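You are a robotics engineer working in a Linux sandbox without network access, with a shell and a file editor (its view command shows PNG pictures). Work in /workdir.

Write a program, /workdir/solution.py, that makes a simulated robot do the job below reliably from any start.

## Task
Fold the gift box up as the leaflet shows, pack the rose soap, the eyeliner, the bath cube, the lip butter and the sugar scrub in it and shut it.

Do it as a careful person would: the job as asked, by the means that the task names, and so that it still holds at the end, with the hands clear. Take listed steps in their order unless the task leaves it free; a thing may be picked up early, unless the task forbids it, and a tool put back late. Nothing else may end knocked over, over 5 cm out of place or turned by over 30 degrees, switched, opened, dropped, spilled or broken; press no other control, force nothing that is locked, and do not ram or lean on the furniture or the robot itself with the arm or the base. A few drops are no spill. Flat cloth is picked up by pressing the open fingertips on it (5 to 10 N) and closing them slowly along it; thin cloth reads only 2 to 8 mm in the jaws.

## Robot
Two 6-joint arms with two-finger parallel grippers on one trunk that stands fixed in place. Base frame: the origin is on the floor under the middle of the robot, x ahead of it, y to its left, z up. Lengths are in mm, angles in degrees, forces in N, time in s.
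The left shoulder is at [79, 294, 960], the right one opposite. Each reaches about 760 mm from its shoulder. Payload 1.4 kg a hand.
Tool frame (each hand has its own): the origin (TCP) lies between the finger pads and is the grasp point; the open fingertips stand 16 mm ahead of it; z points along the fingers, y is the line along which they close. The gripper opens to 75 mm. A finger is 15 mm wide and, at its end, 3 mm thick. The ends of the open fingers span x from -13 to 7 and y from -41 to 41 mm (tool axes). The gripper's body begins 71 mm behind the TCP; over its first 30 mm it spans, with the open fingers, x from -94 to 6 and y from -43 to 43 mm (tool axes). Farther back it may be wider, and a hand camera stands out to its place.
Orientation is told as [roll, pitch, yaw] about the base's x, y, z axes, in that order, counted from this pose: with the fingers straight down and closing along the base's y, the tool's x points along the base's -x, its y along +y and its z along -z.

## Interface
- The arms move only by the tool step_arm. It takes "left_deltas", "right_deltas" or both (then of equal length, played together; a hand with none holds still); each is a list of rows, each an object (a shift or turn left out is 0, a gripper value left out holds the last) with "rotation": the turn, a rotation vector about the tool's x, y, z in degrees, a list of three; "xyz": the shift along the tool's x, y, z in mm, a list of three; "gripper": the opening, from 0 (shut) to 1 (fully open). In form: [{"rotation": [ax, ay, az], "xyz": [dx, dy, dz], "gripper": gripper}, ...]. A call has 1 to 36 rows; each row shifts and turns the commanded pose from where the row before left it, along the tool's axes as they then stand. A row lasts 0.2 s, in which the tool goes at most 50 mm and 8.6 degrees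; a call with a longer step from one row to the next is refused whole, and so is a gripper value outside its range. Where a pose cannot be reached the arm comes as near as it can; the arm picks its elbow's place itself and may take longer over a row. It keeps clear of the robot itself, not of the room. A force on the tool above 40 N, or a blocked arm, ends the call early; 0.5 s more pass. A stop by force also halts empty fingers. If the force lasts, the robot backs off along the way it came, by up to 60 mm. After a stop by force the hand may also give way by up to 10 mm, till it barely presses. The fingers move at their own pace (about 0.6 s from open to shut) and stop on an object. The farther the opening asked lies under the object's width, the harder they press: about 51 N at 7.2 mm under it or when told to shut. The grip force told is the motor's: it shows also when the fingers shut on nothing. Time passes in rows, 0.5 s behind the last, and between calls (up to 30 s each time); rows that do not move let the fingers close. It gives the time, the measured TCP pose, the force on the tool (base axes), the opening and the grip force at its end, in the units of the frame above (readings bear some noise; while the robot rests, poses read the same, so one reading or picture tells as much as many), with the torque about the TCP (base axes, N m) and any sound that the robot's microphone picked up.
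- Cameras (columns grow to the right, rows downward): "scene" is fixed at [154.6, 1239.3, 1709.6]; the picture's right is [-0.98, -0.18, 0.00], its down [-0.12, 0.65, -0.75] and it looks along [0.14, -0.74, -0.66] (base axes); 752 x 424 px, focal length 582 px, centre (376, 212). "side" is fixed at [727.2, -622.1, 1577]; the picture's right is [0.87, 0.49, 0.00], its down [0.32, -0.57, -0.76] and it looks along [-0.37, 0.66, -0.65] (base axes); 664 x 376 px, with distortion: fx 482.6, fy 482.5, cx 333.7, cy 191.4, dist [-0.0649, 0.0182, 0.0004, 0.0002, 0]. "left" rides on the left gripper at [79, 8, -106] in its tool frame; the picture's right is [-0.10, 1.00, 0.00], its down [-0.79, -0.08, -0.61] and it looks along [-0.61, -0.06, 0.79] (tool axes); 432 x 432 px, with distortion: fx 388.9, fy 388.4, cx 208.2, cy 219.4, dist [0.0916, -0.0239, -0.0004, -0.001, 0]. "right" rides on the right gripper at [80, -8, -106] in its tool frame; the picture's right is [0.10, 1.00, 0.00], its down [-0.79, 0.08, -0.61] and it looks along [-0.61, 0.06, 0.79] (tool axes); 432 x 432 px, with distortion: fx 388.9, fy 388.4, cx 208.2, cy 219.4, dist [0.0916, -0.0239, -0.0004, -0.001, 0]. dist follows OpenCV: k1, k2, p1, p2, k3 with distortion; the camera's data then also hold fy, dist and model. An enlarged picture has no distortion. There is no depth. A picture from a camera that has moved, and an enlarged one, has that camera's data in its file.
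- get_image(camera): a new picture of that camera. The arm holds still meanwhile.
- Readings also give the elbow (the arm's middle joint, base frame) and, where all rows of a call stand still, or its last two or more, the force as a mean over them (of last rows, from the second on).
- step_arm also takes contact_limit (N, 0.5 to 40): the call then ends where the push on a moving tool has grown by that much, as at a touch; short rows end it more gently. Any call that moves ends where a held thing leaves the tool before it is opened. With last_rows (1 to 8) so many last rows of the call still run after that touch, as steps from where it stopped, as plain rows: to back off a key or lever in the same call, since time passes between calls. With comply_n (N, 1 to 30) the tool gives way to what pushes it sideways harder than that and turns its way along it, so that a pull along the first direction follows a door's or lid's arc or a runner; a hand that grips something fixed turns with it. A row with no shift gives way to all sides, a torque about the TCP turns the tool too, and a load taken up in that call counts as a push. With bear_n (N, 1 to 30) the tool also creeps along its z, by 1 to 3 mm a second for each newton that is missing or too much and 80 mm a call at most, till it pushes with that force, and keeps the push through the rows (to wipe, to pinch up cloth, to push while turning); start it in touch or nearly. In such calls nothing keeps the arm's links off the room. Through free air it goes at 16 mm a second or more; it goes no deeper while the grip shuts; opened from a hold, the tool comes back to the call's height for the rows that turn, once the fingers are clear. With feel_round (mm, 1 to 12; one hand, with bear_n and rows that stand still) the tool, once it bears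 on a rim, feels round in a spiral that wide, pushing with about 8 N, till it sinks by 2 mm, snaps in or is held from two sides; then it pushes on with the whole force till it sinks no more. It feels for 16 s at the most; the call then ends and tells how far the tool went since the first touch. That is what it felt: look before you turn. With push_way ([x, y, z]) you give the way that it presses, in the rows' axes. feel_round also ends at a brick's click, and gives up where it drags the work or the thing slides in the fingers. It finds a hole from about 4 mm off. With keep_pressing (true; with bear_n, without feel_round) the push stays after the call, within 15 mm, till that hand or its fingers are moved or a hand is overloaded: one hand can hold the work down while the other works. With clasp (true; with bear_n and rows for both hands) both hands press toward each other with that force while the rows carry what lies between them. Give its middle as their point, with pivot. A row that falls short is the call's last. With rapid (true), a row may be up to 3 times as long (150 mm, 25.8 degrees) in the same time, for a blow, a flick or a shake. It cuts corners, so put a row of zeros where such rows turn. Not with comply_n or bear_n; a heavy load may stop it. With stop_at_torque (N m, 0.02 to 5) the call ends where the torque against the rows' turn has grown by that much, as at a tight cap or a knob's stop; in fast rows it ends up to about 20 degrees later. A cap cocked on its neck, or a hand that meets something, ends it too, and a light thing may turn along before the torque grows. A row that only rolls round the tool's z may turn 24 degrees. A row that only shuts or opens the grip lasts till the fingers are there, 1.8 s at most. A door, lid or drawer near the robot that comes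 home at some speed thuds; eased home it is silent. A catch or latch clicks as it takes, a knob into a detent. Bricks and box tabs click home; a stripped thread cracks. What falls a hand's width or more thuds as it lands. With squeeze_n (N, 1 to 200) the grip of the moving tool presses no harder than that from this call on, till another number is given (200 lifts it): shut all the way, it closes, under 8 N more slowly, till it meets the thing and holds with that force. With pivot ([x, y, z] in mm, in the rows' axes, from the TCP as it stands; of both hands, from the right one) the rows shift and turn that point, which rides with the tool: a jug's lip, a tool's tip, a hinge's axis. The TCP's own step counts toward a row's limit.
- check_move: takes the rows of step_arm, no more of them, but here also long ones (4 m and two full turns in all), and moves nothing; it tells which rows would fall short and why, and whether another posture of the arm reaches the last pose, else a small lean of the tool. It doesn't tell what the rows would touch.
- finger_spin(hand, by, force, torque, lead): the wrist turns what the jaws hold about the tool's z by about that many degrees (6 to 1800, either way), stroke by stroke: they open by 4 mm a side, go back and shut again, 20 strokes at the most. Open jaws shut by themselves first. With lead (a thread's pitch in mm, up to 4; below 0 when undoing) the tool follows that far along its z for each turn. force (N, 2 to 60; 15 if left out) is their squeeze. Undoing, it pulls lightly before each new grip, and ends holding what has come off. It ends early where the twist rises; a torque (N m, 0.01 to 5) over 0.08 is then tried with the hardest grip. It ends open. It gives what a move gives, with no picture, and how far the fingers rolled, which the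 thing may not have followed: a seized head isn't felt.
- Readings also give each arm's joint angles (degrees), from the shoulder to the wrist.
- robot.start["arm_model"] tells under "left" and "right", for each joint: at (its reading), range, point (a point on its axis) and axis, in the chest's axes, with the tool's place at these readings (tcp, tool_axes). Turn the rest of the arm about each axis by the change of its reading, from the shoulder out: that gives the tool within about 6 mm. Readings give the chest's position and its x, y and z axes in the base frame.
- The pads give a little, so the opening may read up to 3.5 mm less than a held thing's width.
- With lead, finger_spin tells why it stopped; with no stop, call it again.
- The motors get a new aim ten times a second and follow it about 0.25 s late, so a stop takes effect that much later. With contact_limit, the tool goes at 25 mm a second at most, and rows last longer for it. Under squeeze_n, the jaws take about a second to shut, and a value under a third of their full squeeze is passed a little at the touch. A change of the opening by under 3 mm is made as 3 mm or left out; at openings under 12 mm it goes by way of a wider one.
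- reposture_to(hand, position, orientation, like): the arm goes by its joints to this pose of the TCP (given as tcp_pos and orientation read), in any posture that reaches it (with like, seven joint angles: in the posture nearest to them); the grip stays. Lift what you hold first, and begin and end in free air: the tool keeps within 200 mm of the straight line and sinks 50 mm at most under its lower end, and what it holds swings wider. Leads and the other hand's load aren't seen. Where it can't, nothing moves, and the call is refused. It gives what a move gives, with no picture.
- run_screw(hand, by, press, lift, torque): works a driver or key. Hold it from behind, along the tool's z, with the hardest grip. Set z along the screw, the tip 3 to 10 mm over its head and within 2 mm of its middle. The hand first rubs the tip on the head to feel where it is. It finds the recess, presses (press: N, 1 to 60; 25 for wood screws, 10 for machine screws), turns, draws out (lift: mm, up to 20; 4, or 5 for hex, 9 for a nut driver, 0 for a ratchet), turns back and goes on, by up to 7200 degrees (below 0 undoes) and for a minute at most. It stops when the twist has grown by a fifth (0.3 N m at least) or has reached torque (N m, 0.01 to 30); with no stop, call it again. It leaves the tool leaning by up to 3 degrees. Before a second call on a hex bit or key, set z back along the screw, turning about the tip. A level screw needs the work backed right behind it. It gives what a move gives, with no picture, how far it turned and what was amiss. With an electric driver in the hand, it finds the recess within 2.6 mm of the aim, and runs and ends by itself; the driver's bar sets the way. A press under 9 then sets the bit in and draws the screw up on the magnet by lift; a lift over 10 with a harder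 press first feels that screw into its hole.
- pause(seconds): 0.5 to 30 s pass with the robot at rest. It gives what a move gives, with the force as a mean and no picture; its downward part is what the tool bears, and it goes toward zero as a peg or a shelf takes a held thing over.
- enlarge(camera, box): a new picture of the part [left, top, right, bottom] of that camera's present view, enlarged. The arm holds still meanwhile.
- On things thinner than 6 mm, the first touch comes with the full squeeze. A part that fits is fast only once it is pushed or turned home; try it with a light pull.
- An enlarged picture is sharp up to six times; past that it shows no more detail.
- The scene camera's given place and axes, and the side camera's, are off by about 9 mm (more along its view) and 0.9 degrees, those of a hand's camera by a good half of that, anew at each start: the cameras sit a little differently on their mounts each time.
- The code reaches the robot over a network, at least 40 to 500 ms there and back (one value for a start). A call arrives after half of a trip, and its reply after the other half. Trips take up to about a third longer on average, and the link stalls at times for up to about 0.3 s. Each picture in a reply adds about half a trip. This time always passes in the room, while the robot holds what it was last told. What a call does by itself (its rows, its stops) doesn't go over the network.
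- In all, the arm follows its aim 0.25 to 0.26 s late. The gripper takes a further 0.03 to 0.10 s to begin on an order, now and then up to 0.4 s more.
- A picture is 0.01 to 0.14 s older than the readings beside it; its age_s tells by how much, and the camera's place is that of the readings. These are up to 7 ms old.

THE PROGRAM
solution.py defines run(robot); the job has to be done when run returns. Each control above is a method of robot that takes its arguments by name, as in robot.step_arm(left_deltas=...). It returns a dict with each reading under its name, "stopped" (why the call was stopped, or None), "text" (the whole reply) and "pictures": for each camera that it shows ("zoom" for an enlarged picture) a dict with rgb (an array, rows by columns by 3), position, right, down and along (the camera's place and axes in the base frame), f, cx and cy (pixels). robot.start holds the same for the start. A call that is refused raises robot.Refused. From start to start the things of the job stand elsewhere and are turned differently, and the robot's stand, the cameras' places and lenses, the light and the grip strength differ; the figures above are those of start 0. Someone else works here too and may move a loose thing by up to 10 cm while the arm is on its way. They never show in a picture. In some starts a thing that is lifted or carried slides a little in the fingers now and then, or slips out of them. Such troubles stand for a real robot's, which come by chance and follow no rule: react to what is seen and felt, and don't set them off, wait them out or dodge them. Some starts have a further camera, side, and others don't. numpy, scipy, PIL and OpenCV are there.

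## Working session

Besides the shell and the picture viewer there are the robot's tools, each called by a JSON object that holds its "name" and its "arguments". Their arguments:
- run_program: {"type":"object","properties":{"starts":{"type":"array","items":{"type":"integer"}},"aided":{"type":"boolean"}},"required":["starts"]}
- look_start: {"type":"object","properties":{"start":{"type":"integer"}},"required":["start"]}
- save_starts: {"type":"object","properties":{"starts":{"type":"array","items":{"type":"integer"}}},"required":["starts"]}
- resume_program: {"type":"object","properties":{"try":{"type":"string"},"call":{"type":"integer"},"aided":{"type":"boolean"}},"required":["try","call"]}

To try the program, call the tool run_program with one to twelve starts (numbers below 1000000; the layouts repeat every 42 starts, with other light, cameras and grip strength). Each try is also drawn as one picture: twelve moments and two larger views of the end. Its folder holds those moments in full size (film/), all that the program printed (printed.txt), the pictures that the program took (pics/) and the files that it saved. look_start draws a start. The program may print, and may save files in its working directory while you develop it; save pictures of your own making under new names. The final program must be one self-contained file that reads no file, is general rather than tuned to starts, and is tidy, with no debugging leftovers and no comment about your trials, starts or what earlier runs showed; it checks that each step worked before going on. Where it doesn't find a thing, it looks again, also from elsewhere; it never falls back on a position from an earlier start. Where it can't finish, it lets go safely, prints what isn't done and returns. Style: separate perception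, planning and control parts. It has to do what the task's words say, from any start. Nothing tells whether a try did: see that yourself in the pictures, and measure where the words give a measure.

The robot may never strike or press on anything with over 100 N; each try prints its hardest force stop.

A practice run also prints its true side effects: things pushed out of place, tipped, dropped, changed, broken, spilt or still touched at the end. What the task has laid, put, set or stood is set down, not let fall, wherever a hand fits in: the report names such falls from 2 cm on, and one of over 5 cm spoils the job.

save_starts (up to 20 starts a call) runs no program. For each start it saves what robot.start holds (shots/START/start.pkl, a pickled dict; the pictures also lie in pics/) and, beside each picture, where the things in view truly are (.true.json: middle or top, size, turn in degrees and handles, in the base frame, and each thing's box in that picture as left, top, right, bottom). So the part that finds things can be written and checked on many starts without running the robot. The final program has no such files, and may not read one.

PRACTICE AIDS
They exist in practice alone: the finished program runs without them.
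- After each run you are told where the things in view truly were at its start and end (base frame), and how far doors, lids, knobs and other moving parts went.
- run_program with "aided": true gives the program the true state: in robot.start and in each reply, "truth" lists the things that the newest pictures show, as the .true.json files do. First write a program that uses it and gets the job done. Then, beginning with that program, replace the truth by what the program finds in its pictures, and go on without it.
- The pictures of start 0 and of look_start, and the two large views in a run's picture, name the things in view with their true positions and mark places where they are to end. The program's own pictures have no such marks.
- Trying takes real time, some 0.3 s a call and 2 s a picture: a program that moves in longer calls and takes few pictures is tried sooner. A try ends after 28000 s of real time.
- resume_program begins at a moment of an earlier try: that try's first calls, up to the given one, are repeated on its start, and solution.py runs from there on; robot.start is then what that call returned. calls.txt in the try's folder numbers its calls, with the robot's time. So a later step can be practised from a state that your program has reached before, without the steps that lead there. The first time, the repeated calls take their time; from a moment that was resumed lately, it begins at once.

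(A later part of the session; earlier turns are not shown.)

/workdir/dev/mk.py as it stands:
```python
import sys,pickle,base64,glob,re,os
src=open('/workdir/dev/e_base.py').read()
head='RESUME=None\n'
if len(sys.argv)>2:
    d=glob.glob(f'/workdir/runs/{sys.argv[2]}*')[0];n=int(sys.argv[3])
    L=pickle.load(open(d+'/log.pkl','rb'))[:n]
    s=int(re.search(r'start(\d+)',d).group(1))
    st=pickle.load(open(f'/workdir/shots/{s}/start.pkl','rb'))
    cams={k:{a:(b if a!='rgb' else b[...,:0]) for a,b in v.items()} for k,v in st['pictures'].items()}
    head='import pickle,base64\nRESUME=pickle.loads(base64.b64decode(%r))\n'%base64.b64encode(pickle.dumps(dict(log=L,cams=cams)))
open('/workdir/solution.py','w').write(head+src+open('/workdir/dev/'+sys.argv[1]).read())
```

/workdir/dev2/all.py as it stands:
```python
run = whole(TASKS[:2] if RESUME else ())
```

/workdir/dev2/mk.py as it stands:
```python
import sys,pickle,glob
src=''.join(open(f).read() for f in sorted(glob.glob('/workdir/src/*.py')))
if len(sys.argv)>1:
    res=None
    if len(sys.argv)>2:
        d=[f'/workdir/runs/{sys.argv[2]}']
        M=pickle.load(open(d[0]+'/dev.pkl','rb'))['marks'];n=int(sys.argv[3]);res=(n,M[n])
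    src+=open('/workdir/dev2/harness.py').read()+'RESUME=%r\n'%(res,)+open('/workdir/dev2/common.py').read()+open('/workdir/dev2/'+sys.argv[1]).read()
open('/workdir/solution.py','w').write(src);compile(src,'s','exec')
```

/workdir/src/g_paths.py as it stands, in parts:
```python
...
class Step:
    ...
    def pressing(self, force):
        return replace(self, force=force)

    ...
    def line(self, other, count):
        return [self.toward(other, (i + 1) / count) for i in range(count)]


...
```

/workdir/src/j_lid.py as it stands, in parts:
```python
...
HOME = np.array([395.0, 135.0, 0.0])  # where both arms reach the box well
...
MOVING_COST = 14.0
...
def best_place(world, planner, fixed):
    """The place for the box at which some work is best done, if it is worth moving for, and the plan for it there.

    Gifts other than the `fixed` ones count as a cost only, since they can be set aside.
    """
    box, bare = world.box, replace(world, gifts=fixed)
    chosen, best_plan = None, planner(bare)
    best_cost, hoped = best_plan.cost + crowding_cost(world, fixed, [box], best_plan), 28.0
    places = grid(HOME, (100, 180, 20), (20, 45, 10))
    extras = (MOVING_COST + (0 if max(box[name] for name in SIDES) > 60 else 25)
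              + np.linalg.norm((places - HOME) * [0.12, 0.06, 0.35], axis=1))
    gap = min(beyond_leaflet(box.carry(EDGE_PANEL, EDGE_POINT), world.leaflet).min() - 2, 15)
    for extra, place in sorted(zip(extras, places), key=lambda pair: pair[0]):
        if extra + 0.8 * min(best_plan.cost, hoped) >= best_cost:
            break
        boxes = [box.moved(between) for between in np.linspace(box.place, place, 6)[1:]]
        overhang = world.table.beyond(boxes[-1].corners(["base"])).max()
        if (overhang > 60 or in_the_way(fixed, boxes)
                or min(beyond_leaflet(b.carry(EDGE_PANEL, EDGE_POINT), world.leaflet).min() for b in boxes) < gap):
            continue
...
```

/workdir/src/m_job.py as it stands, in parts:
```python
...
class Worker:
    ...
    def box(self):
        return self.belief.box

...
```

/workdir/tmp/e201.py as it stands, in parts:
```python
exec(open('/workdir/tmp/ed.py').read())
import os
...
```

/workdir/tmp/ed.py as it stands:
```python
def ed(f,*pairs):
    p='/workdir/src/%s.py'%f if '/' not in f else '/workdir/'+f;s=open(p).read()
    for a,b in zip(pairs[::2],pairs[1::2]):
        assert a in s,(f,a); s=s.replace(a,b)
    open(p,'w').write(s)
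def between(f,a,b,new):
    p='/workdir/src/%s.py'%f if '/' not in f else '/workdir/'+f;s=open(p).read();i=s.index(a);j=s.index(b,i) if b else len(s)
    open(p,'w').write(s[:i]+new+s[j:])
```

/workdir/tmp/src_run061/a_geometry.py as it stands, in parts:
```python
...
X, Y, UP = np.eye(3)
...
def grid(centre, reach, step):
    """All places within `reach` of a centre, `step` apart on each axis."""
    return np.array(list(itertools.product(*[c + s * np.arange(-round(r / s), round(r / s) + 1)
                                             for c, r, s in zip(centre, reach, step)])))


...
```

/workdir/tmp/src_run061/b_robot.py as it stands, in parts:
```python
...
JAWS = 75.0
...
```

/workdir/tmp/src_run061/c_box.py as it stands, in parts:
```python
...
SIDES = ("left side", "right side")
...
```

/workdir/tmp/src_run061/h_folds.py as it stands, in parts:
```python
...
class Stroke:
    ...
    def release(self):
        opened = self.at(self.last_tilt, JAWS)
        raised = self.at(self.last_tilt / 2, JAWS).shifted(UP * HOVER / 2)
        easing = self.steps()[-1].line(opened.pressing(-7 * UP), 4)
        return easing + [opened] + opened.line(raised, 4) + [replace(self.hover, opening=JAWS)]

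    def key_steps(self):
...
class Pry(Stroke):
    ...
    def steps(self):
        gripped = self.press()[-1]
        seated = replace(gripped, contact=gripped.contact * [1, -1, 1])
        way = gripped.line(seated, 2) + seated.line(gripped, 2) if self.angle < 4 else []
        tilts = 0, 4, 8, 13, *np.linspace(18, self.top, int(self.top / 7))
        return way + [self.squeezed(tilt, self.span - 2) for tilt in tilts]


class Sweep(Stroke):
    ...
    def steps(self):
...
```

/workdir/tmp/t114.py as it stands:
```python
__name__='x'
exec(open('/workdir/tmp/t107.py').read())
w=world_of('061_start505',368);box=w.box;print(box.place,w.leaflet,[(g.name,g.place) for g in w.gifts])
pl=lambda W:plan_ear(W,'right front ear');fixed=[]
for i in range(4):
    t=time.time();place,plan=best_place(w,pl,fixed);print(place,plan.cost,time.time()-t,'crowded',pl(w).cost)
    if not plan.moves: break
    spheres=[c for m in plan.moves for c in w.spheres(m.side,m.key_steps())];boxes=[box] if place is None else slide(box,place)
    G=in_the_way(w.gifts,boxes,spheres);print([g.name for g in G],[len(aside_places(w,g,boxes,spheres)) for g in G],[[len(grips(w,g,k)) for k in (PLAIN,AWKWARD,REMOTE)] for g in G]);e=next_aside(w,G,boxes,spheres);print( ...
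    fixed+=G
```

```bash
cd /workdir && grep -n "def grid" -A8 src/a_geometry.py; grep -n "STOP" -B3 -A3 runs/061_start527/log.txt | grep -v "left the tool" | head -60; cat tmp/all42.sh; cat tmp/sum42.py
```

```text
84:def grid(centre, reach, step):
85-    """All places within `reach` of a centre, `step` apart on each axis."""
86-    return np.array(list(itertools.product(*[c + s * np.arange(-round(r / s), round(r / s) + 1)
87-                                             for c, r, s in zip(centre, reach, step)])))
88-
89-
90-def put(points, places):
91-    """Points, given in a thing's own axes, for each of its places (x, y, yaw): places x points x 3."""
92-    places = np.asarray(places, float)[..., None, :]
65-  move #96 t186 l [-106.6   31.5   11.6] tilt-3.0 F [0 0 2] w56.9/57 g0 | 541,227,21 ls=28
66-  touch #99 t189 l [-107.1   32.     5.2] tilt-2.7 F [-2  2  7] w56.9/57 g0 | 541,227,21 ls=28
67-  insist #100 t192 l [-106.4   35.5    3. ] tilt-3.1 F [-1 -1 23] w41.0/32 g6 | 536,226,21 ls=36
69-  insist #101 t194 l [-97.6  34.9  13.7] tilt25.9 F [-1 -1  1] w32.4/32 g2 | 536,225,21 ls=77
70-  insist #103 t197 l [-95.1  38.9  15.8] tilt38.5 F [ 2 -6 17] w31.7/32 g0 | 535,227,20 ls=90
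71-  insist #104 t200 l [-108.8   40.2   72. ] tilt-2.8 F [2 0 0] w74.9/75 g0 | 535,228,20 ls=44
--
78-  move #111 t209 l [-90.6  -8.   14.9] tilt-0.2 F [-1 -1  2] w74.9/75 g0 | 535,228,20 ls=44
79-  touch #116 t214 l [-90.2  -7.8   4.6] tilt-0.1 F [-4  2 10] w74.5/75 g0 | 536,227,20 ls=44
80-  insist #118 t220 l [-73.4   2.5   6.2] tilt37.5 F [-2 -4 22] w2.9/3 g3 | 538,231,20 ls=126
81:  STOP 120 stopped in row 1 (left hand): the force on the tool passed its limit at 51 N (the readings []
82-  insist #120 t227 l [-71.9  -1.3  11. ] tilt36.6 F [-5 -2  6] w20.9/21 g0 | 548,230,20 ls=106
83-  look #121 scene 1.00 [3.5 7.4 4.5] ls-36
84-  look #123 right 0.00 [2.5 6.4 4.5] ls-37
--
577-  insist #792 t1538 l [ -5.6  -3.2 103.4] tilt26.4 F [-4  3  3] w0.0/0 g38 | 475,-49,-1 fro=90 inn=90 lfe=90 lw=88 lid=60 rfe=90 rw=93 top=89 tuc=63
578-  insist #793 t1540 r [  0.2 -84.4  37.4] tilt-29.1 F [ 3  0 -1] w20.9/21 g0 | 475,-50,-1 fro=90 inn=90 lfe=90 lw=88 lid=61 rfe=90 rw=93 top=89 tuc=74
579-  insist #793 t1540 l [ -4.6   2.3 108.5] tilt26.0 F [6 0 6] w0.0/0 g38 | 475,-50,-1 fro=90 inn=90 lfe=90 lw=88 lid=61 rfe=90 rw=93 top=89 tuc=74
581-  insist #794 t1541 r [ -0.  -84.8  39.4] tilt-15.8 F [ 0 -1  1] w15.8/16 g0 | 474,-50,-1 fro=90 inn=90 lfe=90 lw=88 lid=62 rfe=90 rw=93 top=89 tuc=96
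582-  insist #794 t1541 l [ -3.    2.  105.7] tilt26.2 F [1 1 0] w0.0/0 g38 | 474,-50,-1 fro=90 inn=90 lfe=90 lw=88 lid=62 rfe=90 rw=93 top=89 tuc=96
583-  insist #796 t1544 r [ -0.2 -84.2  40.1] tilt-15.1 F [ 1 -2 -1] w15.5/16 g0 | 474,-50,-1 fro=90 inn=90 lfe=90 lw=88 lid=71 rfe=90 rw=93 top=89 tuc=103
cd /workdir; for s in "$@"; do echo $s; done | OMP_NUM_THREADS=1 xargs -P2 -I{} python3 tmp/fake.py {} q >/dev/null 2>&1
import re,sys
for s in map(int,sys.argv[1:]):
    o=[]
    for l in open(f'/workdir/tmp/log{s}.txt'):
        if l.startswith('SLIDE'): o.append(('P' if 'side' in l else 'F')+','.join('%d'%float(x) for x in re.findall(r'\[([^]]*)\]',l)[1].split()))
        elif l.startswith('CARRY'): o.append('c' if ' right ' in l else 'L')
        elif l.startswith('MARK') and 'find' not in l: o.append('|')
        elif l.startswith(('TROUBLE','Traceb')): o.append('!'+l.strip()[-32:]);break
        elif l.startswith('END'): o.append(l.split()[1])
    print(s,' '.join(o).replace('c c','cc').replace('c c','cc'))
```

```bash
cd /workdir && cat > tmp/e202.py <<'EOF'
exec(open('/workdir/tmp/ed.py').read())
ed('h_folds','''        easing = self.steps()[-1].line(opened.pressing(-7 * UP), 4)
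        return easing + [opened] + opened.line(raised, 4) + [replace(self.hover, opening=JAWS)]
''','''        eased = self.steps()[-1].pressing(-15 * UP)
        opening = [eased] + eased.line(opened.pressing(-7 * UP), 4) + [opened]
        return opening + opened.line(raised, 4) + [replace(self.hover, opening=JAWS)]
''')
ed('j_lid','''    places = grid(HOME, (100, 180, 20), (20, 45, 10))
    extras = (MOVING_COST + (0 if max(box[name] for name in SIDES) > 60 else 25)
              + np.linalg.norm((places - HOME) * [0.12, 0.06, 0.35], axis=1))
''','''    usual = grid(HOME, (100, 180, 20), (20, 45, 10))
    places = np.r_[usual, grid(HOME + [10, -22, -5], (100, 180, 30), (20, 45, 10))]
    extras = (MOVING_COST + (0 if max(box[name] for name in SIDES) > 60 else 25)
              + np.linalg.norm((places - HOME) * [0.12, 0.06, 0.35], axis=1))
    extras[len(usual):] += 30
''')
EOF
python3 tmp/e202.py && time python3 tmp/t114.py && python3 dev2/mk.py all.py && python3 tmp/sum42.py $(seq 0 41) > tmp/sum_before.txt; cat tmp/sum_before.txt
```

```text
[492.2 183.2  18.6] [746.9 221.9  12.2] [('rose soap', array([ 683.4, -127. ,   79.5])), ('eyeliner', array([661.7, -29.1,  52.6])), ('bath cube', array([ 623.9, -129.3,   77.2])), ('lip butter', array([ 439.1, -172.4,    0. ])), ('sugar scrub', array([500.8, -53.6,   0. ]))]
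[495.  90. -20.] 35.193896712863804 23.834192752838135 crowded inf
['sugar scrub'] [5] [[15, 269, 112]]
sugar scrub
[465. 203.   5.] 72.13965315027428 18.977425813674927 crowded inf
['sugar scrub'] [24] [[15, 269, 112]]
sugar scrub
[465. 203.   5.] 72.13965315027428 20.224825859069824 crowded inf
['sugar scrub'] [24] [[15, 269, 112]]
sugar scrub
[465. 203.   5.] 72.13965315027428 19.934485912322998 crowded inf
['sugar scrub'] [24] [[15, 269, 112]]
sugar scrub
0 | cc P355,135,-10 c P415,135,20 | c | P395,135,0 | L P375,90,10 | cccc L | | t910
1 | ccc L c L | | t1564
2 P435,135,0 | P435,90,-10 | | | P455,-45,0 | cccccc | | t841
3 | P395,135,0 | | P415,90,-10 P415,45,0 | | ccccccc | | t816
4 | | | P395,135,0 P395,135,10 P395,90,0 | P375,90,10 | ccccc | | t791
5 P375,135,0 | | | P395,90,0 | P375,90,10 | cccccc | | t823
6 | P395,135,0 | | P395,90,-10 P395,0,-10 | | ccccc | | t779
7 | P375,135,0 | | P395,135,0 | P375,45,10 | ccc L c | | t828
8 | P335,270,-20 c P375,270,20 | | P355,180,0 P395,135,0 | c L P375,90,10 | L L c L c | | t904
9 | | | P415,45,-10 | | cccccc | | t798
10 | L P395,180,-10 | P415,225,0 | | cc P395,45,10 | ccccc | | t853
11 P355,180,0 | P295,180,-10 P335,225,20 | | P375,135,0 P355,45,-10 | | ccccccc | | t862
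12 | cc P395,180,10 | | P395,135,0 | P375,90,10 | cc L ccc | | t853
13 | c P375,180,-10 | L P395,225,0 | | P375,90,10 | cc L L L | | t840
14 P435,225,0 | L c P415,90,-10 | | | P435,0,10 | ccccc | | t876
15 | L c P395,135,0 c | | | P375,90,10 | ccc L c | | t859
16 | c P375,90,-10 | P395,135,0 | P415,45,0 | | ccccc | | t825
17 | | P395,135,0 | P395,90,-10 P395,0,-10 | | ccccc | | t808
18 | | | P415,45,0 | | cccccc | | t788
19 P415,135,0 | | | P475,-45,20 | | ccccc | | t787
20 | P395,135,0 | | P395,90,-10 P415,45,0 | | ccccc | | t774
21 c P375,90,20 | P395,135,0 P355,135,10 P375,135,0 | | | P375,90,10 | ccc L c | | t885
22 | c P355,135,-10 L P395,180,10 | | | P375,90,10 | ccc L c | | t853
23 P495,180,20 | cc P455,90,-10 | | P455,90,0 | P455,-45,0 | ccccc | | t851
24 | | P395,135,0 | P395,90,0 | P375,90,10 | cccc L c | | t820
25 | cc P395,90,-10 | P395,135,0 | | P375,90,10 | cccccc | | t844
26 | ccc L L P415,90,-10 | P395,135,0 | | P415,45,10 | cc L cc L L | | t946
27 | c P375,135,0 | | P395,90,10 P395,0,-10 | | ccccc | | t809
28 | | P395,135,0 | P415,45,0 | | cccccc | | t790
29 | c P415,135,20 | L | | c P375,90,10 | L L ccc | | t852
30 | P355,135,-10 P415,135,0 | | P415,90,-10 P395,135,0 P395,45,-10 | | L ccccc | | t849
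31 P415,180,0 | cc P355,135,-10 P395,180,10 | | P395,135,0 | P375,90,10 | cccc L | | t888
32 | | c P395,135,0 | P415,90,0 | P375,90,10 | L cccc | | t828
33 | c P435,90,-10 | c | | P435,0,10 | cc L c L cc | | t888
34 | c L P455,45,-10 | | P435,135,0 | P455,-45,0 | cccccc | | t886
35 | P395,180,0 cc P375,90,-10 P415,135,0 | | | P375,90,10 | c L ccccc | | t895
36 | c P415,90,-10 | c | | P455,-45,0 | ccccc | | t851
37 P435,225,0 | c P415,90,-20 | P435,180,-10 | | c P415,0,10 | ccccc L | | t881
38 P455,180,0 | cc P455,0,-20 | P455,135,0 | P435,45,0 | | ccccc | | t849
39 | ccc P335,180,-20 c P395,180,10 | | | P375,90,10 | c L cccc | | t910
40 | P435,180,0 c P455,45,-20 | P435,135,0 | P435,90,0 P435,45,0 | | ccccc | | t813
41 | | | P395,135,0 P415,45,0 | | ccccc | | t772
real	1m30.725s
user	1m30.758s
sys	0m0.096s
```

```bash
cd /workdir && cat dev2/mk.py && time bash tmp/all42.sh 505 23 && python3 tmp/sum42.py 505 23
```

```text
import sys,pickle,glob
src=''.join(open(f).read() for f in sorted(glob.glob('/workdir/src/*.py')))
if len(sys.argv)>1:
    res=None
    if len(sys.argv)>2:
        d=[f'/workdir/runs/{sys.argv[2]}']
        M=pickle.load(open(d[0]+'/dev.pkl','rb'))['marks'];n=int(sys.argv[3]);res=(n,M[n])
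    src+=open('/workdir/dev2/harness.py').read()+'RESUME=%r\n'%(res,)+open('/workdir/dev2/common.py').read()+open('/workdir/dev2/'+sys.argv[1]).read()
open('/workdir/solution.py','w').write(src);compile(src,'s','exec')
505 cc P495,180,20 | c P495,90,-20 | P475,180,0 | P475,90,0 P495,90,10 | P475,0,0 | ccccc | | t939
23 P495,180,20 | cc P455,90,-10 | | P455,90,0 | P455,-45,0 | ccccc | | t864
real	3m31.739s
user	5m52.459s
sys	0m0.645s
```

```bash
cd /workdir && rm -rf tmp/src_run062 && cp -r src tmp/src_run062 && (nohup bash tmp/all42.sh $(seq 0 41) > /dev/null 2>&1 &)
```

```text
(no output)
```

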